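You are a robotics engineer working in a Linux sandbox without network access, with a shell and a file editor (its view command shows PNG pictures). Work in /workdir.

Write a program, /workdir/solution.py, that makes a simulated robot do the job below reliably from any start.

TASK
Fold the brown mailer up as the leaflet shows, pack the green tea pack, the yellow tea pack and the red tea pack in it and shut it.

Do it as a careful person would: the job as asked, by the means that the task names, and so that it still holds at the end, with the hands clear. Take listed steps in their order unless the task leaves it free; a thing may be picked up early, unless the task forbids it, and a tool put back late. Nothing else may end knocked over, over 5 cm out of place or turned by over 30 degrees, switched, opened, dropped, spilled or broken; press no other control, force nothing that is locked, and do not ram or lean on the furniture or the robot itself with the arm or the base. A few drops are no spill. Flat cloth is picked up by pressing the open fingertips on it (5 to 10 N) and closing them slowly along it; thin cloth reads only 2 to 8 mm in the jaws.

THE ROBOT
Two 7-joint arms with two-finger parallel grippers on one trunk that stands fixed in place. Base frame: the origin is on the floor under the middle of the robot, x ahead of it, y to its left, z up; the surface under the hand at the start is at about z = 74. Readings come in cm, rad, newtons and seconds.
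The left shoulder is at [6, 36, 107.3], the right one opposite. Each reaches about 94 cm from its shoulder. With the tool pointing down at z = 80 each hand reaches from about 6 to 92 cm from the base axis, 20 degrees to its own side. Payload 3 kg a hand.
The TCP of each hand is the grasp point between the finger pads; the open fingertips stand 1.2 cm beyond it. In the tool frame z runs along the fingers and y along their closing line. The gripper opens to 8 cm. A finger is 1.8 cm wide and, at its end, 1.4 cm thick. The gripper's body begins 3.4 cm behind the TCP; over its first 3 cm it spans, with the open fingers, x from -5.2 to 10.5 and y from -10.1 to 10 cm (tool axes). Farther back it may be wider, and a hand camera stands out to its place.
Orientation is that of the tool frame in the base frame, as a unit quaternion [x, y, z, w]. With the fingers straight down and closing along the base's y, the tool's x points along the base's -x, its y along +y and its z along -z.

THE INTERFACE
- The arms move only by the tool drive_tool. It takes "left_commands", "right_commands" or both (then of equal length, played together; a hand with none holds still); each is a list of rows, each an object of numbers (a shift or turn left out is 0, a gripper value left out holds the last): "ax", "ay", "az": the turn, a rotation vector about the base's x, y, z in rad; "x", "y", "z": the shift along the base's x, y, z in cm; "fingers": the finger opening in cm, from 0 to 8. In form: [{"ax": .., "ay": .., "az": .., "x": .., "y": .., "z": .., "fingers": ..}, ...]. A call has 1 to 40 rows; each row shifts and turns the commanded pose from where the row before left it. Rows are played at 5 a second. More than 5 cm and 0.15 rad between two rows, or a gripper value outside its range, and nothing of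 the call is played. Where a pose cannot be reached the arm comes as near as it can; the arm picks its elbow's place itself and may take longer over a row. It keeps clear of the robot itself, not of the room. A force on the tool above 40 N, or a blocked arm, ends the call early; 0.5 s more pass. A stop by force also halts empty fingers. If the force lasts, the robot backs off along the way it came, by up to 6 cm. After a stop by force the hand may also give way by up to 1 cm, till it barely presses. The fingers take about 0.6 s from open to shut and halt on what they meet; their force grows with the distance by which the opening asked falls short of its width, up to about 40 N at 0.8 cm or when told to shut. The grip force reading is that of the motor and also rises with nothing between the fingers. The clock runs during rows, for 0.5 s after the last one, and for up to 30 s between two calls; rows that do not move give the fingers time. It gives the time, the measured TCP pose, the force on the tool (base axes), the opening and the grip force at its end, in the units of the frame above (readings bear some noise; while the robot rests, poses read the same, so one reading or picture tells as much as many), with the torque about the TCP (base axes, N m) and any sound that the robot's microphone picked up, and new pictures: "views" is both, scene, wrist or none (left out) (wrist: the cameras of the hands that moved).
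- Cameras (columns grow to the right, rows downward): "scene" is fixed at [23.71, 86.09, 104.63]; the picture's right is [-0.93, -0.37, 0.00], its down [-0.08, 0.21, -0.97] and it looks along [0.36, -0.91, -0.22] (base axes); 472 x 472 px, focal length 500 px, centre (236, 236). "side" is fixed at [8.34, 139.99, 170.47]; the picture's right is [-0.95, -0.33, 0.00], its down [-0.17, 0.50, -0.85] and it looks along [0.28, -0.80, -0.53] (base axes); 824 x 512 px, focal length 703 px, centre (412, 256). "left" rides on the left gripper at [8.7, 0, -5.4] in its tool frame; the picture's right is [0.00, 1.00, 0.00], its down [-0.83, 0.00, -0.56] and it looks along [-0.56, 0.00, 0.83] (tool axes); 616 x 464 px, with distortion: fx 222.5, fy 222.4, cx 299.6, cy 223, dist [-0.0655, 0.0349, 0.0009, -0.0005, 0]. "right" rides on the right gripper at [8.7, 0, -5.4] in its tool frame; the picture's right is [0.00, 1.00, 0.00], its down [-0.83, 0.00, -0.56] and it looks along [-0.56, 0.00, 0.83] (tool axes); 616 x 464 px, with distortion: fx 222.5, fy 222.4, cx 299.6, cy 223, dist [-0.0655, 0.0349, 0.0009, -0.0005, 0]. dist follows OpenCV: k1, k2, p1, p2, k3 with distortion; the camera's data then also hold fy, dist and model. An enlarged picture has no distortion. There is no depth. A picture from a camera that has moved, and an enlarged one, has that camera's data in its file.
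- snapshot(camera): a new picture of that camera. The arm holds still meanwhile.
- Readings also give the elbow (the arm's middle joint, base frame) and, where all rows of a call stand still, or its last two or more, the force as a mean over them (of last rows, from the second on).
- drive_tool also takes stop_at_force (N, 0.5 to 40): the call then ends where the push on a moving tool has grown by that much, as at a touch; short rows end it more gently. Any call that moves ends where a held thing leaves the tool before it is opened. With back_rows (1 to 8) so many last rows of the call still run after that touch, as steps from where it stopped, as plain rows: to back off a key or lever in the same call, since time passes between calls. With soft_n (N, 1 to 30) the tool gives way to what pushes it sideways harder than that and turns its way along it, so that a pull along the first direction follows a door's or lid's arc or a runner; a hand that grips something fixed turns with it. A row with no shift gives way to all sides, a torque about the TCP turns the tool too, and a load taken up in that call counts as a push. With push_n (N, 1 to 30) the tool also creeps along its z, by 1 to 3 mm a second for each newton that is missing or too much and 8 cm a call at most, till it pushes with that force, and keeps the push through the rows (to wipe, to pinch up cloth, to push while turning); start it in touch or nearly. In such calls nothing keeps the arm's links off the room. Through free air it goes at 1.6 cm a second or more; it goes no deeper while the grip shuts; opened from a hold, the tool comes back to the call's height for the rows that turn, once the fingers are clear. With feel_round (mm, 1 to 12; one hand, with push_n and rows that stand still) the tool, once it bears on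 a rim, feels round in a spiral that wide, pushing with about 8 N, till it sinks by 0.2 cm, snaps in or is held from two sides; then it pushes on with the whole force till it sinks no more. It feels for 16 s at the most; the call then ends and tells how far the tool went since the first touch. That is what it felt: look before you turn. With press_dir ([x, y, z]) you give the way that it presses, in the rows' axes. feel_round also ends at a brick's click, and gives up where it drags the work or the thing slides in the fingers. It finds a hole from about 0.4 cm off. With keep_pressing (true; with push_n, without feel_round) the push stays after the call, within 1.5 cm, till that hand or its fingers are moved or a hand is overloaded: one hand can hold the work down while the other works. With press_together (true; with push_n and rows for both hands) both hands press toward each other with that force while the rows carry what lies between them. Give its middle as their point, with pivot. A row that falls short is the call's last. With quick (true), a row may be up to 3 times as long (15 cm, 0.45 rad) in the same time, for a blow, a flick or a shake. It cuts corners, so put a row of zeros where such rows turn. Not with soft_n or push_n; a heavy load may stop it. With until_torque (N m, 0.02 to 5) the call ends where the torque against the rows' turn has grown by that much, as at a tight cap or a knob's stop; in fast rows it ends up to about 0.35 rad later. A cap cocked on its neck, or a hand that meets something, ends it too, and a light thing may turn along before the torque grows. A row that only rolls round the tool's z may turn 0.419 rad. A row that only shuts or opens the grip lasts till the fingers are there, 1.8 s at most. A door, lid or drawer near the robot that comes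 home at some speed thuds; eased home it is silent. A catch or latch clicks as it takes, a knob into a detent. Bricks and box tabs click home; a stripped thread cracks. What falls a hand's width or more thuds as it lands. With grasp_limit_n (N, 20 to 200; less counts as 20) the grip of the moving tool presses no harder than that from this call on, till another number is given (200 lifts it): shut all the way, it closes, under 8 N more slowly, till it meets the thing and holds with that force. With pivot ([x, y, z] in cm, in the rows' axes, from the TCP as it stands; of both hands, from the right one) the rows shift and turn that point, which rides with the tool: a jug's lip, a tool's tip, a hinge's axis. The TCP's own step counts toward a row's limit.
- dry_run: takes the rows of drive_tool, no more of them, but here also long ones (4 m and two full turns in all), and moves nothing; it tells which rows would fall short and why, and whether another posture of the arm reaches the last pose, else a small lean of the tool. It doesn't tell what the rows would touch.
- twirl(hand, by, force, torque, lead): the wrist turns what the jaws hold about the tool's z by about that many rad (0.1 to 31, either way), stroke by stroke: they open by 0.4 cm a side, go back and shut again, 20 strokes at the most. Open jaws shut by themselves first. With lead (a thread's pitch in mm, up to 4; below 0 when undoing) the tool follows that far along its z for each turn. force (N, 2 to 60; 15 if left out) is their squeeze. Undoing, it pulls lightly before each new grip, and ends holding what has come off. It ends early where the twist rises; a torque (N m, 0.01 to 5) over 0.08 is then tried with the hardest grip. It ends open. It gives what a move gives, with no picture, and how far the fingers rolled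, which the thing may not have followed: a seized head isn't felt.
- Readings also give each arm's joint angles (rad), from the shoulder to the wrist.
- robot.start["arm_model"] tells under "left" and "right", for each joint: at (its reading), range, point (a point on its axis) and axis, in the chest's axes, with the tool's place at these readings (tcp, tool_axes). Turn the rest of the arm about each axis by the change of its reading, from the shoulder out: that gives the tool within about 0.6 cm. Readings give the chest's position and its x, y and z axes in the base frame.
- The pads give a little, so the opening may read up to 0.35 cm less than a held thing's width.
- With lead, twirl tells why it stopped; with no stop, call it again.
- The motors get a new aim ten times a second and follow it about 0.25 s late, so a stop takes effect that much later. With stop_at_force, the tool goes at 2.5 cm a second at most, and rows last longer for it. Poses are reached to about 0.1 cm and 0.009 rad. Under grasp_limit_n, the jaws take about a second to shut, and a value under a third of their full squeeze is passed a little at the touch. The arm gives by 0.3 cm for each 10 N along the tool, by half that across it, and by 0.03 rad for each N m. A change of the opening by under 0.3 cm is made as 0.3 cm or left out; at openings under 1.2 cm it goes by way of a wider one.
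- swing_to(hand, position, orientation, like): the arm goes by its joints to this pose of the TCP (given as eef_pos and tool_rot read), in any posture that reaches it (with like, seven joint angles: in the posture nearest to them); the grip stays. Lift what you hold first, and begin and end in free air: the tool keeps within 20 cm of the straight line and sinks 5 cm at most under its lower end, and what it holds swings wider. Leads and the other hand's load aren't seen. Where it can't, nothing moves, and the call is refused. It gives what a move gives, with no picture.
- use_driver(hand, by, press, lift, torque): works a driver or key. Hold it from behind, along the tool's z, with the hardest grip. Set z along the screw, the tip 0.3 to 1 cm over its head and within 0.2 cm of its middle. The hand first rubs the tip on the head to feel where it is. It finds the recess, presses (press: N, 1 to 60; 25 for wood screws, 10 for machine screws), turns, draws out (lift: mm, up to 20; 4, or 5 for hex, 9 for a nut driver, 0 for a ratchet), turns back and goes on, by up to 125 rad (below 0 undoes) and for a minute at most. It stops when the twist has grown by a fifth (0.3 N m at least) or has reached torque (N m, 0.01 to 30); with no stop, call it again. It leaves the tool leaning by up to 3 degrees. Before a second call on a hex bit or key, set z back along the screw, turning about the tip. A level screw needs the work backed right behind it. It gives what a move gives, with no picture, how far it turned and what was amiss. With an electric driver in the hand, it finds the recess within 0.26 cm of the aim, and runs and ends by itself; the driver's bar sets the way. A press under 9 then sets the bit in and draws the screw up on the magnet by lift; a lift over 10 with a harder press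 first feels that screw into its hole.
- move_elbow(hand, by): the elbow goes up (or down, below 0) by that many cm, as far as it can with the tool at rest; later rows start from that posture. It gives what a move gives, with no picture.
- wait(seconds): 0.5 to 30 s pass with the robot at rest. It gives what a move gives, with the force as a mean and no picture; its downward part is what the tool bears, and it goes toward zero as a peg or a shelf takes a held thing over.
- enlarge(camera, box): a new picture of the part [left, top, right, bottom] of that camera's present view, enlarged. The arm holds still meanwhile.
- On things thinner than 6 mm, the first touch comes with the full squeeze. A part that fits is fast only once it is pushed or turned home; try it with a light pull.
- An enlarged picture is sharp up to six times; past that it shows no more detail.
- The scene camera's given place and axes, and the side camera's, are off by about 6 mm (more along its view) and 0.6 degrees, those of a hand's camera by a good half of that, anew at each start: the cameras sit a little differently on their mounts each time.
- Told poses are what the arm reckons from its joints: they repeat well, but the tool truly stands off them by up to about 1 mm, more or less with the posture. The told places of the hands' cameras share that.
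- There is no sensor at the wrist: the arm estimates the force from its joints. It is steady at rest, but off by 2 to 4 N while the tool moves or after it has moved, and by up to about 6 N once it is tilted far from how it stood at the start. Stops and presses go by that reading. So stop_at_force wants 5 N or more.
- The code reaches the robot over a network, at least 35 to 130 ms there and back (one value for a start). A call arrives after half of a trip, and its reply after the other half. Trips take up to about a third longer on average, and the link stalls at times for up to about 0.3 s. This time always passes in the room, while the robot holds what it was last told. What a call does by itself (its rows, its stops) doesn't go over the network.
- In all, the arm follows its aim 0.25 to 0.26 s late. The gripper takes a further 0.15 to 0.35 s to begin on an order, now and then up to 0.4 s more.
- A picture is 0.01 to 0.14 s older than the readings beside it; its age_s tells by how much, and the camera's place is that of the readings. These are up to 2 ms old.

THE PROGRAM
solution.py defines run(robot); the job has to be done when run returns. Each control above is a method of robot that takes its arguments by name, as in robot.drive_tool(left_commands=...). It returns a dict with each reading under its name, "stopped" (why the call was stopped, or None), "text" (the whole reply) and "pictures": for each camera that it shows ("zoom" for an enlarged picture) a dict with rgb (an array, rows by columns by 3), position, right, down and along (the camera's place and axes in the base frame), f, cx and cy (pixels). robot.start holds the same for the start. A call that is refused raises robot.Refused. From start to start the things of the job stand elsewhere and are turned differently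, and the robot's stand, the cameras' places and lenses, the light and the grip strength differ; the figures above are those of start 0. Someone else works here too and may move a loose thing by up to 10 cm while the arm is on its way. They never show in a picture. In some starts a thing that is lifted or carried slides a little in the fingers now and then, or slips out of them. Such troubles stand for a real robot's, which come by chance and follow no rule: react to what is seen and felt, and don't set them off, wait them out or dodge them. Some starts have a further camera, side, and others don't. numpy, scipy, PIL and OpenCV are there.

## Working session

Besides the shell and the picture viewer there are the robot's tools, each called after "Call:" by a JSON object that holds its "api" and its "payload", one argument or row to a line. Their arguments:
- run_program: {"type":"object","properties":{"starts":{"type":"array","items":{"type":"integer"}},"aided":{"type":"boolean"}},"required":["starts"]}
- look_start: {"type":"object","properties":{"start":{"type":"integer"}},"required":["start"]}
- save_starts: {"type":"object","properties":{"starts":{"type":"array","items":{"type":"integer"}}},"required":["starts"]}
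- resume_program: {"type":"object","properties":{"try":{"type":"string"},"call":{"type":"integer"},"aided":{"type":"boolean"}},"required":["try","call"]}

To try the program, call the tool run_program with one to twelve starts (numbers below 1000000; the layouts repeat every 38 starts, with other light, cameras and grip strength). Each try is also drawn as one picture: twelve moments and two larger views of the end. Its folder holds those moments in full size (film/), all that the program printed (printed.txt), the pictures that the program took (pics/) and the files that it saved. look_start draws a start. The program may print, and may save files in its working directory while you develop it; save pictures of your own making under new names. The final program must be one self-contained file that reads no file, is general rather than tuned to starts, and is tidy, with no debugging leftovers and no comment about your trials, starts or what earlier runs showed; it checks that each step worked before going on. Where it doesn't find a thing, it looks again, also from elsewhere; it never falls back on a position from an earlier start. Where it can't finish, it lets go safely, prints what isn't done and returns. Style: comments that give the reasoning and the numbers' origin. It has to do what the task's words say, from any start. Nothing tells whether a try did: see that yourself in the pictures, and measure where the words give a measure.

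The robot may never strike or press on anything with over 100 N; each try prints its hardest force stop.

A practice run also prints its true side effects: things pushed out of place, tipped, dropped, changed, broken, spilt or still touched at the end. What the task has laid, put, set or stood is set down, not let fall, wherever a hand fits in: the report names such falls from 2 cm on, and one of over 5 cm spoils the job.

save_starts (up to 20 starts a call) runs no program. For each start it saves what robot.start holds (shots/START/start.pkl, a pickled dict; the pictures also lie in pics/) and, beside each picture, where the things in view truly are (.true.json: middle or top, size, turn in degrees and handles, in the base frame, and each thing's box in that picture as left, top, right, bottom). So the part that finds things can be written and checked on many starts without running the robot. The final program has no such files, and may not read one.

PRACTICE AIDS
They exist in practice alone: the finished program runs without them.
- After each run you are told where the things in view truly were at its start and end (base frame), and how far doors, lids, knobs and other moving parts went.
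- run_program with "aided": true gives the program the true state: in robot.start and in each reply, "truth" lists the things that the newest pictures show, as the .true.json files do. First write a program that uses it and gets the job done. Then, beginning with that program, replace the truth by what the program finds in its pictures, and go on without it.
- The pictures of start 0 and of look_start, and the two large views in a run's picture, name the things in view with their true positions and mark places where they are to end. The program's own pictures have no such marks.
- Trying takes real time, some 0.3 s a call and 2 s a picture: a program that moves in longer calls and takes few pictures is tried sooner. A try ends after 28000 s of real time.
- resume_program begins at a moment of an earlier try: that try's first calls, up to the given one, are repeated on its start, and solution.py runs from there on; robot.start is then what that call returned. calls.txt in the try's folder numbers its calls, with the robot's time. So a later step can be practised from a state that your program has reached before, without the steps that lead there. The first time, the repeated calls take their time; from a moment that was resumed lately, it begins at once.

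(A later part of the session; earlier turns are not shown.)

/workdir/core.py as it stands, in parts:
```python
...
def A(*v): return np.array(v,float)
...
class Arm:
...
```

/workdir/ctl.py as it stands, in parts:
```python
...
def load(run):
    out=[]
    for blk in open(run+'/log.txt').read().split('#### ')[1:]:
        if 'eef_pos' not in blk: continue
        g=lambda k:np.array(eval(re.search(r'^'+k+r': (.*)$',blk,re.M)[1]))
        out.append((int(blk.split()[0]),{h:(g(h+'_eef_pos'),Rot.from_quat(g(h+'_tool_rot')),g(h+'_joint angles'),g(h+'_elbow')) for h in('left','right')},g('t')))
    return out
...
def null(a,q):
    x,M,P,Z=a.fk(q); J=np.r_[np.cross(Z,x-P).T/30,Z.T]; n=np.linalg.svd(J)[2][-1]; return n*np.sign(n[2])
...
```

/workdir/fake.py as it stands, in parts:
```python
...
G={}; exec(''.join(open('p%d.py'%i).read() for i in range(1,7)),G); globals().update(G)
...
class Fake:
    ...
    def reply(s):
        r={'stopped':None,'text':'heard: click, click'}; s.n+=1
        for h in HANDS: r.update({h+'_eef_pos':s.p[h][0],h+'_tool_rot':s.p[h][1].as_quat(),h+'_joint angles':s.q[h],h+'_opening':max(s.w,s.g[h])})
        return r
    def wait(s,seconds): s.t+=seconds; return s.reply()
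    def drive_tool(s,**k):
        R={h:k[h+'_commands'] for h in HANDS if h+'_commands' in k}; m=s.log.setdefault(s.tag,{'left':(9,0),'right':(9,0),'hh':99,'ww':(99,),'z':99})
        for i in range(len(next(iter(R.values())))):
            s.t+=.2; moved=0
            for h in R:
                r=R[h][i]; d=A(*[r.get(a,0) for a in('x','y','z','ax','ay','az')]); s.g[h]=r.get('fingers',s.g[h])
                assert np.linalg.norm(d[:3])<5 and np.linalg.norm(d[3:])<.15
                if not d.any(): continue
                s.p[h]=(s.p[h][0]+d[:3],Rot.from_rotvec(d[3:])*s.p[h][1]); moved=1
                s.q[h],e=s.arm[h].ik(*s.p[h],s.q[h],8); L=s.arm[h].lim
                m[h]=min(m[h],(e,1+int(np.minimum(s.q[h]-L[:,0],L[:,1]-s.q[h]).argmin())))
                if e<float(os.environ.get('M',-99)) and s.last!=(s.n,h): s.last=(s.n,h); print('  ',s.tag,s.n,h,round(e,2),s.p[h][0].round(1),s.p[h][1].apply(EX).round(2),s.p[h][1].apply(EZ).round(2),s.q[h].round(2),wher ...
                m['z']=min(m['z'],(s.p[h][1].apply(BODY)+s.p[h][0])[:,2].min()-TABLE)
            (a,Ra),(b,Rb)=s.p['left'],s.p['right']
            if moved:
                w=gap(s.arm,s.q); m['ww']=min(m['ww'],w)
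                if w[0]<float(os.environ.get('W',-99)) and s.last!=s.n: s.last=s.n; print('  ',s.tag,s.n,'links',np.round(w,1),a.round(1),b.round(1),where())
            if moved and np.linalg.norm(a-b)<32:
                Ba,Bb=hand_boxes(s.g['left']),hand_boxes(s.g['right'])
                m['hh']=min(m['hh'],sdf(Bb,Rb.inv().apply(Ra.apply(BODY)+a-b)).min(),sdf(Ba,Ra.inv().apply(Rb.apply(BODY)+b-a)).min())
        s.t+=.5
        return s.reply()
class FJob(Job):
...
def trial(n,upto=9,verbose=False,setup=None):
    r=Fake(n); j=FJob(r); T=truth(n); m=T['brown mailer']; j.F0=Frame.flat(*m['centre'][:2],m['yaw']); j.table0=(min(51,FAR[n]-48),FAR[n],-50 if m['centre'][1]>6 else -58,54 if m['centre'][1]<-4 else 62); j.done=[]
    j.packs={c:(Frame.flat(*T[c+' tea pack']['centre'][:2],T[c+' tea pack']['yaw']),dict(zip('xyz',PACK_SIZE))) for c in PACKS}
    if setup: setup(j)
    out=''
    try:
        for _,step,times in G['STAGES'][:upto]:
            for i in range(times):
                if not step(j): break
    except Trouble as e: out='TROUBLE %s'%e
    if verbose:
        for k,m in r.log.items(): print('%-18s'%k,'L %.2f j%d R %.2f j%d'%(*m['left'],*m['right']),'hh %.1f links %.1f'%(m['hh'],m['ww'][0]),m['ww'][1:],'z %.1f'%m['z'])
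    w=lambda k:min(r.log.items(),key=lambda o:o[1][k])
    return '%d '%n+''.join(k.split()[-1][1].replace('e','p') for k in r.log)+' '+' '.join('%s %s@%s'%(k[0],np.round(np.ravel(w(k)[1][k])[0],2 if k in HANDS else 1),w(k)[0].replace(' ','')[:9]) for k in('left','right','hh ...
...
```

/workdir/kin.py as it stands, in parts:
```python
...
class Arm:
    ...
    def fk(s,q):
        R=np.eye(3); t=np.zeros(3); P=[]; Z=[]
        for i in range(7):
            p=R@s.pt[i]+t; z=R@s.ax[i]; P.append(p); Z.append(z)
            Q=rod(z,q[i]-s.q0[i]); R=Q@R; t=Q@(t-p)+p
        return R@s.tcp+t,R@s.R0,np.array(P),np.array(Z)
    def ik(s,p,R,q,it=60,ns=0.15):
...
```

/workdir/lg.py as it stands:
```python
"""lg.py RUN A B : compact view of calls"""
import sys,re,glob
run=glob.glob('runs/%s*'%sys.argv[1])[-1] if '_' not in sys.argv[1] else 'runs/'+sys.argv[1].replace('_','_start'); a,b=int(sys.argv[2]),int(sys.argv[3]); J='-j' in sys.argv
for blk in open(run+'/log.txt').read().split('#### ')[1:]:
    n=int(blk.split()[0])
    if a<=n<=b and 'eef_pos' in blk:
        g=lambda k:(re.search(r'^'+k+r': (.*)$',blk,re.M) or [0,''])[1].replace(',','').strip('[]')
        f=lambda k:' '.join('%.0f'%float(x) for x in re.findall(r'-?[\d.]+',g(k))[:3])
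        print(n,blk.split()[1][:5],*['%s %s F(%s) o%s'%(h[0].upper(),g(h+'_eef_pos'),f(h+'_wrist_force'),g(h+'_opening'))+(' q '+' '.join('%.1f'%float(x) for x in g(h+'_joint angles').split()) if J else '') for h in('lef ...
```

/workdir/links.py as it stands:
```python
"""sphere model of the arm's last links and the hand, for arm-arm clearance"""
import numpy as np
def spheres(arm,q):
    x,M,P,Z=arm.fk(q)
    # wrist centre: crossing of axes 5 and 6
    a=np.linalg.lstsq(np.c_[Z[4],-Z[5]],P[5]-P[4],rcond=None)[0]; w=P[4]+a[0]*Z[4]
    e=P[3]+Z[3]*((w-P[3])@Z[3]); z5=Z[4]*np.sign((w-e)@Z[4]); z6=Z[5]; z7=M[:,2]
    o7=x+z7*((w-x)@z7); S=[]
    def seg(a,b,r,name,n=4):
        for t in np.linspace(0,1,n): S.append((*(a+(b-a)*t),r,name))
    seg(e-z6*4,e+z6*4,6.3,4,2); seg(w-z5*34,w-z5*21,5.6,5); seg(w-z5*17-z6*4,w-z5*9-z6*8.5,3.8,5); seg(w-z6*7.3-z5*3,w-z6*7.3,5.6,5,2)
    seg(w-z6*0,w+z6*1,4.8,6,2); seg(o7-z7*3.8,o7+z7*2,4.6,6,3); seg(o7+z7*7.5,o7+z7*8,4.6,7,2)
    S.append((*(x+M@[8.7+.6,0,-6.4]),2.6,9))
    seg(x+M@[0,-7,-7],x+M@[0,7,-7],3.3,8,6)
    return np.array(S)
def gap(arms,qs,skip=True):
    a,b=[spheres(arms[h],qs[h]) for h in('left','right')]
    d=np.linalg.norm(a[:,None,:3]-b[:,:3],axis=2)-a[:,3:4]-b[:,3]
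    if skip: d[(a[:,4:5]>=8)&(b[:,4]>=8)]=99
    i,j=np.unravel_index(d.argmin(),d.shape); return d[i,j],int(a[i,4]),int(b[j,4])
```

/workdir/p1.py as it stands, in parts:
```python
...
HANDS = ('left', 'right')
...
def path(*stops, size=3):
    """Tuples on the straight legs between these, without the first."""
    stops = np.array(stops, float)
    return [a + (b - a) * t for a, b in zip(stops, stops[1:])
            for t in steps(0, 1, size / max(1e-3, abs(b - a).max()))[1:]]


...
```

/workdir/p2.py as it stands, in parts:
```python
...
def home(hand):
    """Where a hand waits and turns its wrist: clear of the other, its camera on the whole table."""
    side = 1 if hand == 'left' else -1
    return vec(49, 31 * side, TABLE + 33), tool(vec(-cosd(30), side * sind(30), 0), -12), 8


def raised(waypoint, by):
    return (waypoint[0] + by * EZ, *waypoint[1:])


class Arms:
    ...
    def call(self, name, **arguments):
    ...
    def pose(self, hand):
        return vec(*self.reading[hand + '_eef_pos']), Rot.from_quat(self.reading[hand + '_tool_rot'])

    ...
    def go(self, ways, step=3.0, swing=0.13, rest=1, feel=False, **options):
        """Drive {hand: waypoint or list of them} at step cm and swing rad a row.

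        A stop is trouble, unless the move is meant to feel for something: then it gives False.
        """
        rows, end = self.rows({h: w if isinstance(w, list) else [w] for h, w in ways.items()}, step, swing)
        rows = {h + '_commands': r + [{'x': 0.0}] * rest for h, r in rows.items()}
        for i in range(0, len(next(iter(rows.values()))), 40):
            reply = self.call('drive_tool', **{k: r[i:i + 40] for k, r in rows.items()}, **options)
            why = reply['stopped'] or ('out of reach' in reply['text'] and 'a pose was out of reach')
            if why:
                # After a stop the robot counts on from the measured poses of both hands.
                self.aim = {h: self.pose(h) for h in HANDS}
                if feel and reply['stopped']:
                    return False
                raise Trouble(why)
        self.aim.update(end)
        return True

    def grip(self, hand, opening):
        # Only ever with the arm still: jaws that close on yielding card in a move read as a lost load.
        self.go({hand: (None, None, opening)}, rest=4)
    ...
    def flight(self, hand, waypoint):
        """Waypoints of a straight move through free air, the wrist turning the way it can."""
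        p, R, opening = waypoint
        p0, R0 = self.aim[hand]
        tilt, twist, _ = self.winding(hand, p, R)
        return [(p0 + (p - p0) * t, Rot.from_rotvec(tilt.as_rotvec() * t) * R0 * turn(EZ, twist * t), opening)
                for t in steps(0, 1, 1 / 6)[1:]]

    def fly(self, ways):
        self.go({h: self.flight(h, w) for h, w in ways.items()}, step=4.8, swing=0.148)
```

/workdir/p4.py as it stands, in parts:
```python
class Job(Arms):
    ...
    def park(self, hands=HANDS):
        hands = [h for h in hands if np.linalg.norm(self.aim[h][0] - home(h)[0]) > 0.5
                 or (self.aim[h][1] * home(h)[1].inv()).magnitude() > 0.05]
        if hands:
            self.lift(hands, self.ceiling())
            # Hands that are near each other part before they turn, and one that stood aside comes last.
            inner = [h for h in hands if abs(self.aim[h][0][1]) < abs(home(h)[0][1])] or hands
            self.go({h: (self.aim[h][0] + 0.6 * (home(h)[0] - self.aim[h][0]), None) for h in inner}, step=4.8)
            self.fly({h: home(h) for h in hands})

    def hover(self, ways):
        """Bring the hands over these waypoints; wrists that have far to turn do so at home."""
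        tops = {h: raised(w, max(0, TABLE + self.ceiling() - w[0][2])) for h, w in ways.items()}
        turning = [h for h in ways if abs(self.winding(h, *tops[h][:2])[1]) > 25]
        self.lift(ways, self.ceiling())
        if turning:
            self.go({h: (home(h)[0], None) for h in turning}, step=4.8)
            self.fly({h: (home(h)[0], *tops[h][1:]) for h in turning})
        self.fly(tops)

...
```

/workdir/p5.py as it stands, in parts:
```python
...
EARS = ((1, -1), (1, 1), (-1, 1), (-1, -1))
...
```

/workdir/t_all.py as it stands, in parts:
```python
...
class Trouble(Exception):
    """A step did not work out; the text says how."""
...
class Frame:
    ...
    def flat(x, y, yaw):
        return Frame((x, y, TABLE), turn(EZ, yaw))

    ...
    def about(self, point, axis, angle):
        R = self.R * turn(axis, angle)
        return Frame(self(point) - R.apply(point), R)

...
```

```bash
cd /workdir && python ctl.py left 180 230; python ctl.py right 180 230; grep -h "joints allow\|took longer\|elbow went\|posture" runs/064_start26/log.txt | sed 's/[-0-9.]\+/#/g' | sort | uniq -c
```

```text
180 d17 r0.0 dt1.9 [-0.97 -0.3   1.16  2.45  0.58  0.92 -0.45] drift -0.04 |0.04| [  9.  26. 138.]
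181 d11 r0.4 dt2.0 [-0.96 -0.46  1.01  2.29  0.28  1.31 -0.66] drift -0.00 |0.00| [  6.  24. 138.]
194 d0 r1.4 dt3.2 [-0.37 -0.59  0.5   2.72  0.62  0.58 -2.15] drift 0.08 |0.08| [ -3.  28. 137.]
195 d31 r0.0 dt3.5 [-2.04 -0.35  2.66  2.59  0.12 -0.17 -1.26] drift 0.00 |0.00| [ 17.  22. 134.]
197 d7 r0.0 dt2.2 [-2.23 -0.63  2.78  2.43 -0.13 -0.29 -1.02] drift -0.27 |0.27| [ 23.  18. 128.]
202 d1 r0.3 dt3.3 [-2.32 -0.86  2.72  1.66 -2.63 -0.56  1.48] drift 3.20 |4.15| [ 28.  17. 122.]
180 d18 r0.0 dt1.9 [-1.64  0.28  1.91  2.44 -0.36  0.83  0.78] drift 0.02 |0.02| [ 13. -42. 138.]
181 d12 r0.8 dt2.0 [-1.72  0.58  2.02  2.26 -0.54  1.43  0.06] drift -0.00 |0.00| [ 11. -51. 136.]
185 d0 r1.0 dt3.1 [-2.15  0.71  2.34  2.63 -0.92  0.88  1.04] drift -0.04 |0.04| [  2. -53. 135.]
186 d33 r0.0 dt3.2 [-1.8  -0.32  2.44  2.53 -0.67  0.16  1.58] drift -0.06 |0.06| [ 15. -22. 135.]
190 d4 r0.0 dt1.4 [-1.87 -0.53  2.49  2.48 -0.6   0.01  1.57] drift -0.02 |0.02| [ 17. -17. 131.]
192 d6 r1.1 dt3.7 [-2.23 -0.9   2.51  1.68  0.84  1.55  0.14] drift -0.56 |0.56| [ 27. -16. 122.]
200 d4 r0.0 dt1.3 [-2.22 -0.94  2.43  1.59  0.86  1.66  0.14] drift -0.10 |0.10| [ 28. -16. 121.]
201 d7 r0.0 dt1.4 [-2.18 -0.83  2.36  1.6   0.82  1.75  0.18] drift -0.03 |0.03| [ 26. -17. 124.]
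203 d12 r0.1 dt2.0 [-2.42 -1.13  2.37  1.13  0.89  1.81  0.19] drift -0.07 |0.07| [ 33. -20. 115.]
205 d3 r0.0 dt1.4 [-2.36 -1.17  2.38  1.23  0.93  1.71  0.15] drift -0.01 |0.01| [ 32. -18. 114.]
207 d5 r1.0 dt3.7 [-1.74 -0.86  2.34  2.13  1.08  0.31  0.07] drift 0.33 |0.33| [ 16. -10. 123.]
209 d2 r0.5 dt2.2 [-2.   -0.87  2.33  1.85  0.89  0.96  0.1 ] drift -0.02 |0.02| [ 23. -13. 123.]
211 d0 r0.5 dt1.8 [-2.33 -1.07  2.43  1.37  0.87  1.64  0.14] drift -0.08 |0.08| [ 31. -17. 117.]
213 d5 r1.1 dt4.5 [-1.68 -0.92  2.37  2.15  1.23  0.21  0.02] drift 0.06 |0.06| [ 15.  -8. 122.]
216 d4 r0.0 dt1.4 [-1.55 -0.85  2.26  2.24  1.16  0.25  0.08] drift -0.01 |0.01| [ 12.  -9. 124.]
217 d20 r0.0 dt2.1 [-1.06 -0.74  1.57  2.31  0.75  0.64  0.3 ] drift 0.01 |0.01| [  3. -13. 131.]
218 d18 r0.4 dt2.0 [-1.04 -0.54  1.22  2.43  0.57  1.01  0.03] drift -0.02 |0.02| [  6. -20. 136.]
219 d24 r0.0 dt2.5 [-1.96 -0.66  2.35  2.41  1.06  0.5  -0.27] drift -0.06 |0.06| [ 21. -16. 129.]
223 d4 r0.0 dt2.7 [-1.86 -0.61  2.25  2.42  0.95  0.55 -0.16] drift 0.01 |0.01| [ 19. -17. 130.]
224 d12 r0.3 dt4.4 [-1.89 -0.41  2.34  2.35  1.    0.55 -0.13] drift 0.11 |0.11| [ 17. -21. 134.]
225 d7 r0.2 dt3.4 [-1.8  -0.66  2.33  2.15  0.82  0.66  0.2 ] drift 0.01 |0.01| [ 17. -14. 129.]
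     88 left joints allow a turn about the tool's z of: [#, #]
    116 right joints allow a turn about the tool's z of: [#, #]
```

```bash
cd /workdir && grep -A40 "^#### 214 " runs/064_start26/log.txt | awk '/^#### 215/{exit}1' | tail -3 | cut -c1-200; for a in "71 75" "109 113" "130 134" "171 175"; do python lg.py 064_26 $a; done; echo; for a in "70 74" "108 112" "129 133" "150 154"; do python lg.py 064_1 $a; done; python - <<'E'
import pickle
print({tuple(pickle.load(open('/workdir/shots/%d/start.pkl'%n,'rb'))['chest position']) for n in range(38)})
E
```

```text
chest position: [-0.02, -0.01, 107.3]
chest axes: [[1.0, 0.0, 0.0001], [0.0, 1.0, 0.0], [-0.0001, 0.0, 1.0]]
stops so far: 1, the hardest at 40 N
71 drive L 59.38 1.38 75.54 F(-1 4 6) o7.98 R 50.69 -26.91 76.24 F(-0 1 1) o0.0
72 drive L 59.38 1.38 75.54 F(-0 4 6) o7.98 R 50.68 -26.96 75.26 F(-3 -0 6) o0.0
73 drive L 59.38 1.38 75.54 F(-0 4 6) o7.98 R 50.71 -26.81 75.28 F(-1 -0 2) o0.0
74 drive L 59.46 1.42 75.54 F(0 5 6) o7.98 R 50.64 -26.12 75.29 F(-2 -6 1) o0.0
75 drive L 59.5 1.49 75.52 F(2 6 6) o8.01 R 50.68 -25.32 77.81 F(-2 -7 1) o0.0
109 drive L 59.88 11.2 75.54 F(-4 3 13) o7.96 R 60.44 -18.47 76.24 F(-0 1 2) o0.0
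110 drive L 59.88 11.2 75.54 F(-4 3 12) o7.96 R 60.47 -18.47 75.28 F(-3 -0 6) o0.0
111 drive L 59.89 11.2 75.54 F(-4 3 12) o7.96 R 60.5 -18.35 75.28 F(-0 0 0) o0.0
112 drive L 59.93 11.22 75.54 F(-3 3 12) o7.96 R 60.76 -17.8 75.29 F(-2 -7 3) o0.0
113 drive L 59.97 11.23 75.52 F(-2 4 12) o7.96 R 60.93 -17.16 77.79 F(-2 -10 2) o0.0
130 drive L 69.36 14.36 75.95 F(2 3 -2) o0.0 R 54.0 -11.12 75.52 F(-3 -1 12) o7.93
131 drive L 69.36 14.41 75.3 F(-1 4 7) o0.0 R 54.0 -11.12 75.52 F(-3 -1 12) o7.93
132 drive L 69.36 14.41 75.31 F(-1 5 5) o0.0 R 54.0 -11.12 75.52 F(-3 -1 12) o7.93
133 drive L 69.2 13.73 75.3 F(2 9 3) o0.0 R 54.0 -11.12 75.52 F(-4 -2 13) o7.93
134 drive L 69.15 13.13 77.59 F(6 11 1) o0.0 R 54.01 -11.15 75.52 F(-4 -3 13) o7.93
171 drive L 53.24 17.94 76.26 F(2 0 -1) o0.0 R 54.48 -11.7 75.51 F(-4 -2 12) o7.93
172 drive L 53.25 17.97 75.28 F(1 2 1) o0.0 R 54.48 -11.7 75.51 F(-3 -2 12) o7.93
173 drive L 53.22 17.83 75.3 F(1 2 -1) o0.0 R 54.48 -11.7 75.51 F(-3 -1 12) o7.93
174 drive L 52.98 17.15 75.34 F(1 7 -2) o0.0 R 54.49 -11.7 75.51 F(-3 -2 12) o7.93
175 drive L 52.73 16.26 77.76 F(1 4 -3) o0.0 R 54.52 -11.71 75.51 F(-2 -1 11) o7.93

70 drive L 46.55 6.84 75.53 F(-2 0 9) o7.97 R 39.19 -22.03 76.22 F(0 -2 1) o0.0
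71 drive L 46.55 6.84 75.53 F(-2 0 9) o7.97 R 39.26 -21.98 75.26 F(-0 -2 4) o0.0
72 drive L 46.55 6.84 75.53 F(-2 0 9) o7.97 R 39.17 -21.9 75.25 F(0 -1 1) o0.0
73 drive L 46.58 6.88 75.53 F(-1 1 9) o7.99 R 39.2 -21.22 75.25 F(-0 -8 1) o0.0
74 drive L 46.64 6.93 75.53 F(-0 5 10) o8.01 R 39.12 -20.51 77.74 F(-2 -10 2) o0.0
108 drive L 51.14 11.2 75.51 F(-5 3 14) o7.97 R 51.51 -18.59 76.26 F(0 -1 -0) o0.0
109 drive L 51.14 11.2 75.51 F(-5 2 14) o7.97 R 51.59 -18.51 75.22 F(-1 -2 2) o0.0
110 drive L 51.14 11.2 75.51 F(-5 3 14) o7.97 R 51.56 -18.44 75.23 F(-0 -4 2) o0.0
111 drive L 51.15 11.2 75.51 F(-5 3 14) o7.97 R 51.77 -17.8 75.23 F(-4 -9 3) o0.0
112 drive L 51.18 11.21 75.51 F(-4 3 14) o7.97 R 52.02 -17.21 77.71 F(-1 -9 0) o0.0
129 drive L 60.47 14.25 76.0 F(1 1 -0) o0.0 R 45.08 -11.15 75.48 F(-4 -3 13) o7.99
130 drive L 60.51 14.33 75.29 F(-4 4 9) o0.0 R 45.08 -11.15 75.48 F(-4 -3 12) o7.99
131 drive L 60.51 14.33 75.29 F(-2 5 7) o0.0 R 45.08 -11.15 75.48 F(-4 -3 12) o7.99
132 drive L 60.4 13.66 75.28 F(2 7 7) o0.0 R 45.08 -11.15 75.48 F(-4 -3 12) o7.99
133 drive L 60.29 12.99 77.64 F(4 8 3) o0.0 R 45.08 -11.19 75.48 F(-4 -4 13) o8.01
150 drive L 44.52 18.47 75.93 F(2 0 -2) o0.0 R 45.03 -11.22 75.46 F(-3 -3 12) o7.97
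151 drive L 44.49 18.51 75.26 F(-2 2 11) o0.0 R 45.04 -11.22 75.46 F(-2 -3 12) o7.97
152 drive L 44.49 18.5 75.26 F(-3 4 9) o0.0 R 45.04 -11.22 75.46 F(-2 -3 12) o7.97
153 drive L 44.35 17.86 75.28 F(1 11 11) o0.0 R 45.04 -11.22 75.46 F(-2 -3 12) o7.97
154 drive L 44.03 17.03 77.42 F(2 6 0) o0.0 R 45.09 -11.28 75.45 F(-1 -4 12) o8.01
{(-0.01, 0.0, 107.31), (-0.0, -0.0, 107.29), (-0.01, -0.01, 107.29), (-0.01, 0.0, 107.3), (0.01, 0.0, 107.3), (-0.0, -0.01, 107.31), (0.0, -0.01, 107.3), (0.01, 0.01, 107.31), (0.0, 0.01, 107.29), (-0.01, 0.0, 107.29), (-0.01, 0.01, 107.3), (0.02, -0.02, 107.31), (-0.02, 0.0, 107.3), (-0.0, -0.0, 107.31), (-0.0, -0.0, 107.3), (0.01, 0.0, 107.29), (-0.01, -0.01, 107.3), (0.01, -0.0, 107.27), (-0.0, -0.01, 107.29), (0.01, -0.01, 107.31), (0.01, 0.0, 107.32), (0.0, -0.02, 107.31), (-0.0, -0.01, 107.32), (0.02, 0.0, 107.29), (0.01, 0.02, 107.3), (0.01, 0.01, 107.29), (-0.01, 0.01, 107.29), (-0.02, 0.01, 107.31), (0.0, 0.01, 107.31)}
```

```bash
cd /workdir
cat > /tmp/sw.py <<'E'
import sys; sys.path.insert(0,'/workdir')
from ctl import *
exec(open('/workdir/p1.py').read()); exec(open('/workdir/p2.py').read())
for h in HANDS:
    a=arm[h]; p,R,_=home(h); q,_,_=a.ik(p,R,[0,-.23,0,2.3,0,1.27,-.36],30,0)
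    for k in range(0,37):
        if k%4==0: print(h,k,q,a.fk(q)[2][3].round())
        n=null(a,q)
        if k==0: n=n*np.sign(n[2])
        else: n=n*np.sign(n@n0)
        n0=n; q,_,_=a.ik(p,R,q+.1*n,5)
E
python /tmp/sw.py
```

```text
left 0 [ 0.06 -0.23  0.08  2.29 -0.06  1.27 -0.36] [  7.  35. 140.]
left 4 [-0.22 -0.24  0.35  2.29 -0.    1.27 -0.41] [  7.  33. 140.]
left 8 [-0.5  -0.28  0.61  2.29  0.07  1.27 -0.48] [  6.  31. 140.]
left 12 [-0.78 -0.36  0.86  2.29  0.17  1.28 -0.57] [  6.  27. 139.]
left 16 [-1.02 -0.5   1.05  2.28  0.32  1.32 -0.7 ] [  6.  22. 137.]
left 20 [-1.21 -0.7   1.17  2.26  0.51  1.41 -0.86] [  7.  17. 134.]
left 24 [-1.35 -0.94  1.21  2.24  0.69  1.54 -1.02] [  8.  11. 128.]
left 28 [-1.47 -1.2   1.19  2.21  0.86  1.71 -1.17] [ 11.   7. 122.]
left 32 [-1.59 -1.45  1.14  2.19  1.    1.91 -1.29] [ 14.   5. 114.]
left 36 [-1.72 -1.7   1.04  2.16  1.13  2.13 -1.4 ] [ 18.   6. 107.]
right 0 [ 0.06 -0.23  0.08  2.29 -0.06  1.27 -0.36] [  7. -35. 140.]
right 4 [-0.22 -0.24  0.35  2.29 -0.    1.27 -0.41] [  7. -33. 140.]
right 8 [-0.5  -0.28  0.61  2.29  0.07  1.27 -0.48] [  6. -31. 140.]
right 12 [-0.78 -0.36  0.86  2.29  0.17  1.28 -0.57] [  6. -27. 139.]
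right 16 [-1.02 -0.5   1.05  2.28  0.32  1.32 -0.7 ] [  6. -22. 137.]
right 20 [-1.21 -0.7   1.17  2.26  0.51  1.41 -0.86] [  7. -17. 134.]
right 24 [-1.35 -0.94  1.21  2.24  0.69  1.54 -1.02] [  8. -11. 128.]
right 28 [-1.47 -1.2   1.19  2.21  0.86  1.71 -1.17] [ 11.  -7. 122.]
right 32 [-1.59 -1.45  1.14  2.18  1.    1.91 -1.29] [ 14.  -5. 114.]
right 36 [-1.72 -1.7   1.04  2.16  1.13  2.13 -1.4 ] [ 18.  -6. 107.]
```

```bash
cd /workdir && python - <<'E'
def sub(f,a,b):
    s=open(f).read(); assert a in s,(f,a); open(f,'w').write(s.replace(a,b,1))
sub('p2.py','''def raised(waypoint''','''# The joint angles at home, with the elbow swung 13 cm outward. An upright upper arm or a straight
# wrist would make two joints spin against each other, and from this posture neither comes about.
POSTURE = (-2.1, 0.5, 2.05, 2.28, -0.32, 1.32, 0.0)


def raised(waypoint''')
sub('p2.py','''        self.go({h: self.flight(h, w) for h, w in ways.items()}, step=4.8, swing=0.148)
''','''        self.go({h: self.flight(h, w) for h, w in ways.items()}, step=4.8, swing=0.148)

    def settle(self, hand):
        """At home, put the arm back into its posture; the elbow wanders as the rows add up."""
        if abs(np.subtract(self.reading[hand + '_joint angles'], POSTURE)).max() > 0.12:
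            p, R, _ = home(hand)
            self.call('swing_to', hand=hand, position=p.tolist(), orientation=R.as_quat().tolist(), like=list(POSTURE))
            self.aim[hand] = p, R
''')
sub('p2.py','''                raise Trouble(why)
        self.aim.update(end)
''','''                raise Trouble(why)
        self.aim.update(end)
        for h in ways:      # a wrist at its stop falls short without a word
            if (self.pose(h)[1] * end[h][1].inv()).magnitude() > 0.12:
                raise Trouble(f'the {h} wrist cannot turn as it should')
''')
sub('p4.py','''            self.fly({h: home(h) for h in hands})
''','''            self.fly({h: home(h) for h in hands})
            for h in hands:
                self.settle(h)
''')
sub('p4.py','''            self.go({h: (home(h)[0], None) for h in turning}, step=4.8)
''','''            self.park(turning)
''')
sub('fake.py','ik(*s.p[h],s.q[h],8); L','ik(*s.p[h],q0:=s.q[h],5); m["v"]=max(m["v"],(abs(s.q[h]-q0).max()/max(np.linalg.norm(d[:3])/30,np.linalg.norm(d[3:]),.03),h[0]+str(1+abs(s.q[h]-q0).argmax()))); m["el"]=max(m["el"],abs(s.arm[h].fk(s.q[h])[2][3][1])); L')
sub('fake.py',"'z':99}","'z':99,'v':(0,''),'el':0}")
sub('fake.py',"    def wait(s,seconds)","""    def swing_to(s,hand,position,orientation,like):
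        s.p[hand]=(A(*position),Rot.from_quat(orientation)); s.q[hand]=s.arm[hand].ik(*s.p[hand],like,6)[0]; s.t+=2; return s.reply()
    def wait(s,seconds)""")
sub('fake.py',"'z %.1f'%m['z'])","'z %.1f'%m['z'],'v %.1f %s'%m['v'],'el %.0f'%m['el'])")
E
cat > f2.py <<'E'
from fake import *
def posture(y):
    a=Arm(pickle.load(open('shots/1/start.pkl','rb')),'left'); p,R,_=home('left'); q=a.ik(p,R,(-2.1,.5,2.05,2.28,-.32,1.32,0),6)[0]
    for i in range(200):
        e=a.fk(q)[2][3][1]-y
        if abs(e)<.1: break
        x,M,P,Z=a.fk(q); n=np.linalg.svd(np.r_[np.cross(Z,x-P).T/30,Z.T])[2][-1]; q=a.ik(p,R,q-n*np.sign(n[1])*np.clip(e*.03,-.1,.1),4)[0]
    return q
def walls(cx,cy,yaw):
    r=Fake(1); j=FJob(r); j.F=Frame.flat(cx,cy,yaw); j.angles={('ear',*e):90 for e in EARS}; j.park(); j.table=(cx-7,cx+30,-60,60)
    j.angles['lid']=0; G['build_box'](j)
    while G['close_next'](j): pass
    o=''
    for k in('left','right'):
        t,m=min(r.log.items(),key=lambda o:o[1][k]); o+=' %s %.2f/%d@%s'%(k[0],*m[k],t.split()[-1][:8])
    t,m=min(r.log.items(),key=lambda o:o[1]['ww']); o+=' w %.1f@%s'%(m['ww'][0],t.split()[-1][:8])
    t,m=max(r.log.items(),key=lambda o:o[1]['v']); o+=' v %.1f %s@%s'%(*m['v'],t.split()[-1][:8])
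    t,m=max(r.log.items(),key=lambda o:o[1]['el']); o+=' el %.0f@%s'%(m['el'],t.split()[-1][:8])
    return o
if __name__=='__main__':
    for y in eval(sys.argv[1]):
        G['POSTURE']=posture(y); print(y,G['POSTURE'].round(2))
        for a in sys.argv[2:]:
            try: print('  ',a,walls(*eval(a)),flush=True)
            except Trouble as e: print('  ',a,e)
E
(python f2.py 42,46 47,0,-105 52,0,-105 57,0,-105 > /tmp/a.txt & python f2.py 50,55 47,0,-105 52,0,-105 57,0,-105 > /tmp/b.txt; wait); cat /tmp/a.txt /tmp/b.txt
```

```text
42 [-1.96  0.41  2.19  2.28 -0.38  1.35 -0.08]
   47,0,-105  l 0.25/4@raise_wa r -9.40/7@raise_wa w 2.7@roll_sid v 4.2 r1@raise_wa el 66@fold_win
   52,0,-105  l 0.32/4@raise_wa r -5.93/7@raise_wa w 2.7@roll_sid v 3.6 r1@raise_wa el 65@raise_wa
   57,0,-105  l 0.37/4@raise_wa r -2.37/7@raise_wa w 2.7@roll_sid v 3.7 l4@shut_lid el 65@raise_wa
46 [-1.85  0.47  2.11  2.27 -0.45  1.38 -0.02]
   47,0,-105  l 0.25/4@raise_wa r -9.40/7@raise_wa w 2.7@roll_sid v 4.1 r1@raise_wa el 66@fold_win
   52,0,-105  l 0.32/4@raise_wa r -5.93/7@raise_wa w 2.7@roll_sid v 3.6 r1@raise_wa el 65@raise_wa
   57,0,-105  l 0.37/4@raise_wa r -2.37/7@raise_wa w 2.7@roll_sid v 3.7 l4@shut_lid el 65@raise_wa
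50 [-1.73  0.58  2.03  2.26 -0.53  1.43  0.06]
   47,0,-105  l 0.25/4@raise_wa r -26.89/2@fold_win w 2.7@roll_sid v 4.1 r7@roll_sid el 69@fold_win
   52,0,-105  l 0.32/4@raise_wa r -25.13/2@fold_win w 2.7@roll_sid v 3.6 r1@raise_wa el 68@fold_win
   57,0,-105  l 0.37/4@raise_wa r -23.40/2@fold_win w 2.7@roll_sid v 3.7 l4@shut_lid el 68@fold_win
55 [-1.61  0.73  1.97  2.24 -0.65  1.51  0.16]
   47,0,-105  l 0.25/4@raise_wa r -26.89/2@fold_win w 2.7@roll_sid v 4.1 r7@roll_sid el 69@fold_win
   52,0,-105  l 0.32/4@raise_wa r -25.13/2@fold_win w 2.7@roll_sid v 3.5 r1@raise_wa el 68@fold_win
   57,0,-105  l 0.37/4@raise_wa r -23.40/2@fold_win w 2.7@roll_sid v 3.7 l4@shut_lid el 68@fold_win
```

```bash
cd /workdir && python - <<'E'
def sub(f,a,b):
    s=open(f).read(); assert a in s,(f,a); open(f,'w').write(s.replace(a,b,1))
sub('p2.py',"POSTURE = (-2.1, 0.5, 2.05, 2.28, -0.32, 1.32, 0.0)","POSTURE = (0.06, -0.23, 0.08, 2.29, -0.06, 1.27, -0.36)")
E
cat > f3.py <<'E'
from fake import *
def walls(cx,cy,yaw):
    r=Fake(1); j=FJob(r); j.F=Frame.flat(cx,cy,yaw); j.angles={('ear',*e):90 for e in EARS}; j.park(); j.table=(cx-7,cx+30,-60,60)
    j.angles['lid']=0
    try:
        G['build_box'](j)
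        while '-w' not in sys.argv and G['close_next'](j): pass
    except Trouble as e: print(e)
    for k,m in list(r.log.items())[1:]: print('%-14s'%k,'L %.2f j%d R %.2f j%d'%(*m['left'],*m['right']),'hh %.1f links %.1f'%(m['hh'],m['ww'][0]),m['ww'][1:],'v %.1f %s'%m['v'],'el %.0f'%m['el'])
for a in sys.argv[1:]:
    if a[0]!='-': print(a); walls(*eval(a))
E
M=0.15 python f3.py 47,0,-105 57,0,-105 | cut -c1-180; grep -n "class Arm" -A32 old/core.py | tail -22
```

```text
47,0,-105
   1 raise_walls 10 left 0.14 [45.9 24.1 99.4] [ 0.26  0.97 -0.  ] [ 0.41 -0.11 -0.91] [ 0.31 -0.42 -0.04  2.89 -0.09  0.23 -1.47] build_box:1060 raise_walls:989 hover:580 fly:329
   1 raise_walls 12 left 0.14 [41.2  9.9 79.1] [ 0.26  0.97 -0.  ] [ 0.41 -0.11 -0.91] [-1.61 -0.6   2.24  2.71 -0.58 -0.44 -0.44] build_box:1060 raise_walls:991
   1 raise_walls 17 left 0.1 [42.8  9.5 76.6] [ 0.26  0.97 -0.  ] [ 0.24 -0.06 -0.97] [-2.28 -0.47  2.77  2.51 -1.06 -0.11 -0.22] build_box:1060 raise_walls:995
   1 raise_walls 29 left -9.89 [43.2  9.4 76.6] [ 0.26  0.97 -0.  ] [ 0.08 -0.02 -1.  ] [-2.4  -0.4   2.86  2.57  0.05  0.1  -1.22] build_box:1060 raise_walls:1012
1 raise_walls  L -11.18 j3 R 0.16 j4 hh 2.2 links -1.7 (5, 6) v 8.5 l5 el 40
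2 roll_side1   L 9.00 j0 R 0.21 j4 hh 2.0 links -2.9 (5, 6) v 4.5 r3 el 24
3 lock_side1   L 9.00 j0 R 0.37 j4 hh 2.0 links -3.1 (5, 6) v 1.1 r7 el 38
4 roll_side-   L 0.54 j3 R 9.00 j0 hh 2.0 links 1.0 (5, 6) v 2.1 l7 el 38
5 lock_side-   L 0.61 j4 R 0.39 j4 hh 2.1 links 6.4 (8, 7) v 1.1 l7 el 37
6 fold_wing1   L 0.60 j4 R 0.42 j4 hh 2.5 links 7.3 (7, 9) v 1.0 l7 el 43
7 fold_wing-   L 0.74 j4 R 0.60 j4 hh 2.5 links 7.3 (9, 7) v 1.0 r7 el 41
8 start_tuck   L 9.00 j0 R 0.43 j4 hh 11.2 links 8.1 (5, 6) v 1.7 r5 el 38
9 crease_tuck  L 0.59 j4 R 9.00 j0 hh 14.6 links 16.3 (6, 8) v 2.4 l5 el 37
10 shut_lid    L 0.54 j4 R 9.00 j0 hh 15.2 links 11.5 (5, 8) v 1.3 l6 el 35
57,0,-105
   1 raise_walls 4 right 0.13 [45.3 -8.6 85.9] [-0.9   0.24 -0.37] [ 0.36 -0.1  -0.93] [-0.35  0.31  0.94  2.49 -1.28  0.54  1.94] build_box:1060 raise_walls:985 approach:584 hover
   1 raise_walls 5 right -0.47 [45.  -6.6 81.8] [-0.9   0.24 -0.37] [ 0.36 -0.1  -0.93] [-0.14  0.44  0.76  2.41 -1.42  0.57  2.08] build_box:1060 raise_walls:985 approach:586
   1 raise_walls 6 right -1.08 [45.4 -6.7 80.7] [-0.9   0.24 -0.37] [ 0.36 -0.1  -0.93] [-0.09  0.46  0.7   2.39 -1.45  0.56  2.08] build_box:1060 raise_walls:986 take_ear:908
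   1 raise_walls 8 right 0.08 [46.6 -7.  78.7] [-0.92  0.25 -0.3 ] [ 0.29 -0.08 -0.95] [-0.03  0.51  0.58  2.35 -1.36  0.48  2.  ] build_box:1060 raise_walls:987
1 raise_walls  L 0.24 j4 R -2.26 j7 hh 2.2 links 3.0 (7, 8) v 4.6 l5 el 40
2 roll_side1   L 9.00 j0 R 0.49 j1 hh 2.0 links 2.7 (6, 8) v 2.9 r7 el 28
3 lock_side1   L 9.00 j0 R 0.54 j4 hh 2.0 links 3.6 (6, 8) v 1.1 r7 el 41
4 roll_side-   L 0.59 j4 R 9.00 j0 hh 2.0 links 5.1 (8, 7) v 1.6 l7 el 37
5 lock_side-   L 0.73 j4 R 0.56 j4 hh 2.1 links 5.2 (5, 6) v 1.0 l7 el 37
6 fold_wing1   L 0.60 j4 R 0.59 j4 hh 2.5 links 7.3 (7, 9) v 1.2 l4 el 45
7 fold_wing-   L 0.58 j2 R 0.60 j4 hh 2.5 links 7.3 (9, 7) v 1.4 l4 el 42
8 start_tuck   L 9.00 j0 R 0.54 j4 hh 8.6 links 8.5 (5, 6) v 1.7 r7 el 38
9 crease_tuck  L 0.60 j4 R 9.00 j0 hh 99.0 links 15.3 (5, 8) v 1.9 l6 el 37
10 shut_lid    L 0.53 j4 R 9.00 j0 hh 99.0 links 13.7 (5, 8) v 3.6 l4 el 35
44-        return R@s.tcp+t,R@s.R0,np.array(P),np.array(Z)
45-    def ik(s,p,R,q,it=50,ns=0.15):
46-        R=R.as_matrix(); q=np.array(q,float); mid=s.lim.mean(1); half=(s.lim[:,1]-s.lim[:,0])/2
47-        for k in range(it):
48-            x,M,P,Z=s.fk(q)
49-            e=np.r_[(p-x)/30,Rot.from_matrix(R@M.T).as_rotvec()]
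50-            J=np.r_[np.cross(Z,x-P).T/30,Z.T]
51-            Ji=J.T@np.linalg.inv(J@J.T+1e-4*np.eye(6))
52-            u=(q-mid)/half
53-            dq=Ji@e+(np.eye(7)-Ji@J)@(-ns*(u**5*2+0.15*u))*(k<it-3)
54-            q=np.clip(q+dq*min(1,0.35/max(1e-9,abs(dq).max())),*s.lim.T)
55-        x,M,P,Z=s.fk(q)
56-        err=max(np.linalg.norm(p-x),30*Rot.from_matrix(R@M.T).magnitude())
57-        return q,(np.minimum(q-s.lim[:,0],s.lim[:,1]-q).min() if err<0.3 else -err)
58-class Bot:
59-    def __init__(s,robot,start=None):
60-        s.robot=robot; s.r=robot.start; s.n=0
61-        s.arm={h:Arm(start or robot.start,h) for h in HANDS}
62-        s.aim={h:s.pose(h) for h in HANDS}
63-    def pose(s,h): return np.array(s.r[h+'_eef_pos'],float),Rot.from_quat(s.r[h+'_tool_rot'])
64-    def force(s,h): return np.array(s.r[h+'_wrist_force'])
65-    def joints(s,h): return np.array(s.r[h+'_joint angles'])
```

```bash
cd /workdir && grep -h "out of reach" runs/*/log.txt | sed 's/[-0-9.]\+/#/g' | cut -c1-220 | sort | uniq -c; python - <<'E'
from ctl import *
from links import gap
L=load('runs/064_start1')
for n,a,t in L:
    if n in(176,181,192,193,194,200,211,214,218,219,220,221,222): print(n,a['left'][1].apply([0,0,1]).round(3),a['left'][1].apply([1,0,0]).round(3),a['left'][3],np.round(gap(arm,{h:a[h][2] for h in a}),1))
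E
```

```text
      1 left hand out of reach, approached as far as the arm can: row # (row #: joint #, #, # at its end (# is at the shoulder); short by # cm and # rad)
      1 left hand out of reach, approached as far as the arm can: row # (row #: the arm can't take that pose from this posture; short by # cm and # rad)
      3 left hand out of reach, approached as far as the arm can: row # (row #: the arm is stretched; short by # cm and # rad)
      3 left hand out of reach, approached as far as the arm can: row # (row #: the arm would meet the other arm; short by # cm and # rad)
      1 right hand out of reach, approached as far as the arm can: row # (row #: joint # at its end (# is at the shoulder); short by # cm and # rad)
      4 right hand out of reach, approached as far as the arm can: row # (row #: the arm is stretched; short by # cm and # rad)
     24 right hand out of reach, approached as far as the arm can: row # (row #: the arm would meet the other arm; short by # cm and # rad)
176 [ 0.41 -0.1  -0.91] [0.25 0.97 0.  ] [ 32.51  45.4  123.8 ] [10.3  7.   8. ]
181 [ 0.12 -0.04 -0.99] [ 0.24  0.97 -0.01] [ 32.88  45.59 123.2 ] [8.8 7.  8. ]
192 [ 0.12 -0.03 -0.99] [ 0.24  0.97 -0.  ] [ 32.9  45.5 123.3] [6. 7. 8.]
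193 [-0.04  0.01 -1.  ] [ 0.25  0.97 -0.  ] [ 33.5   45.72 121.91] [5.2 7.  8. ]
194 [-0.05  0.01 -1.  ] [ 0.25  0.97 -0.  ] [ 33.6   45.69 121.9 ] [5. 7. 8.]
200 [-0.05  0.01 -1.  ] [ 0.25  0.97 -0.  ] [ 33.61  45.59 121.89] [21.1  7.   8. ]
211 [-0.05  0.01 -1.  ] [ 0.25  0.97 -0.  ] [ 33.6   45.61 121.9 ] [4.7 7.  8. ]
214 [-0.05  0.01 -1.  ] [0.25 0.97 0.  ] [ 33.6   45.61 121.9 ] [27.2  6.   8. ]
218 [-0.05  0.01 -1.  ] [0.25 0.97 0.  ] [ 33.59  45.49 121.89] [8.3 7.  7. ]
219 [-0.05  0.01 -1.  ] [ 0.25  0.97 -0.  ] [ 33.61  45.6  121.89] [8.4 7.  7. ]
220 [-0.03  0.   -1.  ] [ 0.25  0.97 -0.01] [ 33.5   45.71 122.09] [8.3 7.  7. ]
221 [-0.03  0.   -1.  ] [ 0.25  0.97 -0.01] [ 33.5   45.71 122.09] [8.3 7.  7. ]
222 [-0.03  0.   -1.  ] [ 0.25  0.97 -0.01] [ 33.5   45.71 122.09] [8.3 7.  7. ]
```

```bash
cd /workdir && sed -i 's/q0:=s.q\[h\],5)/q0:=s.q[h],4,0)/; s/ik(\*s.p\[hand\],like,6)/ik(*s.p[hand],like,6,0)/' fake.py && cat > f2.py <<'E'
from fake import *
a=Arm(pickle.load(open('shots/1/start.pkl','rb')),'left')
def family(q,n,ds):
    p,R,_=home('left'); q=a.ik(p,R,q,8,0)[0]; out=[q]; n0=None
    for i in range(n):
        for k in range(4):
            x,M,P,Z=a.fk(q); v=np.linalg.svd(np.r_[np.cross(Z,x-P).T/30,Z.T])[2][-1]; v=v*np.sign(v[2]*ds if n0 is None else v@n0); n0=v; q=a.ik(p,R,q+.1*v,4,0)[0]
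        out.append(q)
    return out
Q=family((0.06,-0.23,0.08,2.29,-0.06,1.27,-0.36),5,1)[::-1]+family((-2.6,.26,2.7,2.29,-.1,1.3,-.3),5,-1)
def walls(cx,cy,yaw):
    r=Fake(1); j=FJob(r); j.F=Frame.flat(cx,cy,yaw); j.angles={('ear',*e):90 for e in EARS}; j.park(); j.table=(cx-7,cx+30,-60,60)
    for h in HANDS: r.q[h]=G['POSTURE']
    j.reading=r.reply()
    V={h:0 for h in HANDS}; r.V=V; r.E={h:0 for h in HANDS}
    G['raise_walls'](j); G['roll_side'](j,1)
    return ' '.join('%s %5.2f/%d v%4.1f e%2.0f'%(h[0],*min(m[h] for m in list(r.log.values())[1:]),V[h],r.E[h]) for h in HANDS)
if __name__=='__main__':
    for q in Q:
        G['POSTURE']=q; print(q[:3].round(1),'%.0f'%a.fk(q)[2][3][1],' | '.join(walls(*eval(x)) for x in sys.argv[1:]),flush=True)
E
python - <<'E'
s=open('/workdir/fake.py').read()
s=s.replace("; L=s.arm[h].lim","; L=s.arm[h].lim\n                if hasattr(s,'V'): s.V[h]=max(s.V[h],abs(s.q[h]-q0).max()/max(np.linalg.norm(d[:3])/30,np.linalg.norm(d[3:]),.03)); s.E[h]=max(s.E[h],abs(s.arm[h].fk(s.q[h])[2][3][1]))")
open('/workdir/fake.py','w').write(s)
E
python f2.py 47,0,-105 52,0,-105 57,0,-105
```

```text
[-1.2 -0.7  1.2] 17 l -8.94/3 v 5.2 e26 r  0.26/4 v 2.1 e17 | l -9.21/3 v 6.0 e27 r  0.34/4 v 1.9 e16 | l -10.03/3 v 6.2 e27 r  0.38/4 v 1.7 e17
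[-1.  -0.5  1.1] 22 l -10.82/3 v 5.3 e28 r  0.23/4 v 3.6 e27 | l -10.73/3 v 5.7 e28 r  0.31/4 v 2.7 e23 | l -10.33/3 v 7.8 e30 r  0.36/4 v 2.2 e21
[-0.8 -0.4  0.9] 27 l -11.53/3 v 5.6 e30 r  0.00/3 v 7.0 e29 | l -12.02/3 v 6.0 e30 r  0.12/3 v 4.4 e27 | l -11.11/3 v 9.1 e31 r  0.21/3 v 2.8 e26
[-0.5 -0.3  0.6] 31 l -12.06/3 v 5.8 e33 r  0.09/3 v 7.5 e46 | l -12.85/3 v 6.9 e33 r  0.02/3 v 4.6 e48 | l -11.61/3 v10.5 e33 r  0.00/3 v 3.1 e49
[-0.2 -0.2  0.4] 33 l -12.60/3 v 5.9 e37 r -2.61/3 v 6.4 e45 | l -13.69/3 v 8.0 e37 r -2.73/3 v 4.3 e48 | l  0.24/4 v 7.0 e39 r -3.40/3 v 3.2 e49
[ 0.1 -0.2  0.1] 35 l -13.23/3 v 5.8 e40 r -5.54/3 v 6.4 e45 | l -15.07/3 v12.1 e40 r -5.56/3 v 6.2 e48 | l  0.24/4 v 4.8 e40 r -2.39/7 v 3.1 e47
[-2.6  0.2  2.7] 39 l -5.40/6 v 3.5 e48 r -7.30/3 v 6.4 e45 | l -8.36/6 v 3.7 e48 r -7.45/3 v 4.3 e48 | l -12.27/6 v 7.2 e48 r -7.68/3 v 3.9 e49
[-2.3  0.3  2.5] 41 l -5.40/6 v 3.3 e53 r -7.30/3 v 6.4 e45 | l -8.35/6 v 4.3 e53 r -7.45/3 v 4.3 e48 | l -15.21/3 v 5.0 e53 r -7.68/3 v 3.9 e49
[-2.   0.4  2.2] 45 l -5.34/6 v 3.8 e58 r -7.30/3 v 6.4 e48 | l -15.50/3 v 6.4 e58 r -7.45/3 v 4.3 e48 | l -12.24/3 v 6.1 e58 r -7.63/3 v 3.8 e49
[-1.8  0.5  2.1] 50 l  0.25/4 v 1.9 e63 r -7.10/3 v 6.4 e52 | l  0.32/4 v 1.9 e63 r -7.32/3 v 4.3 e52 | l  0.36/4 v 1.9 e63 r -6.96/3 v 3.3 e52
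[-1.6  0.7  2. ] 55 l  0.25/4 v 1.5 e66 r -6.95/3 v 6.4 e56 | l  0.32/4 v 1.6 e66 r -6.77/3 v 4.3 e56 | l  0.37/4 v 1.6 e66 r -5.42/3 v 3.1 e56
[-1.5  1.   1.9] 60 l  0.24/2 v 1.4 e68 r -9.11/7 v 4.3 e62 | l  0.22/2 v 1.4 e68 r -5.28/7 v 2.0 e62 | l  0.20/2 v 1.4 e68 r -1.86/7 v 1.8 e62
```

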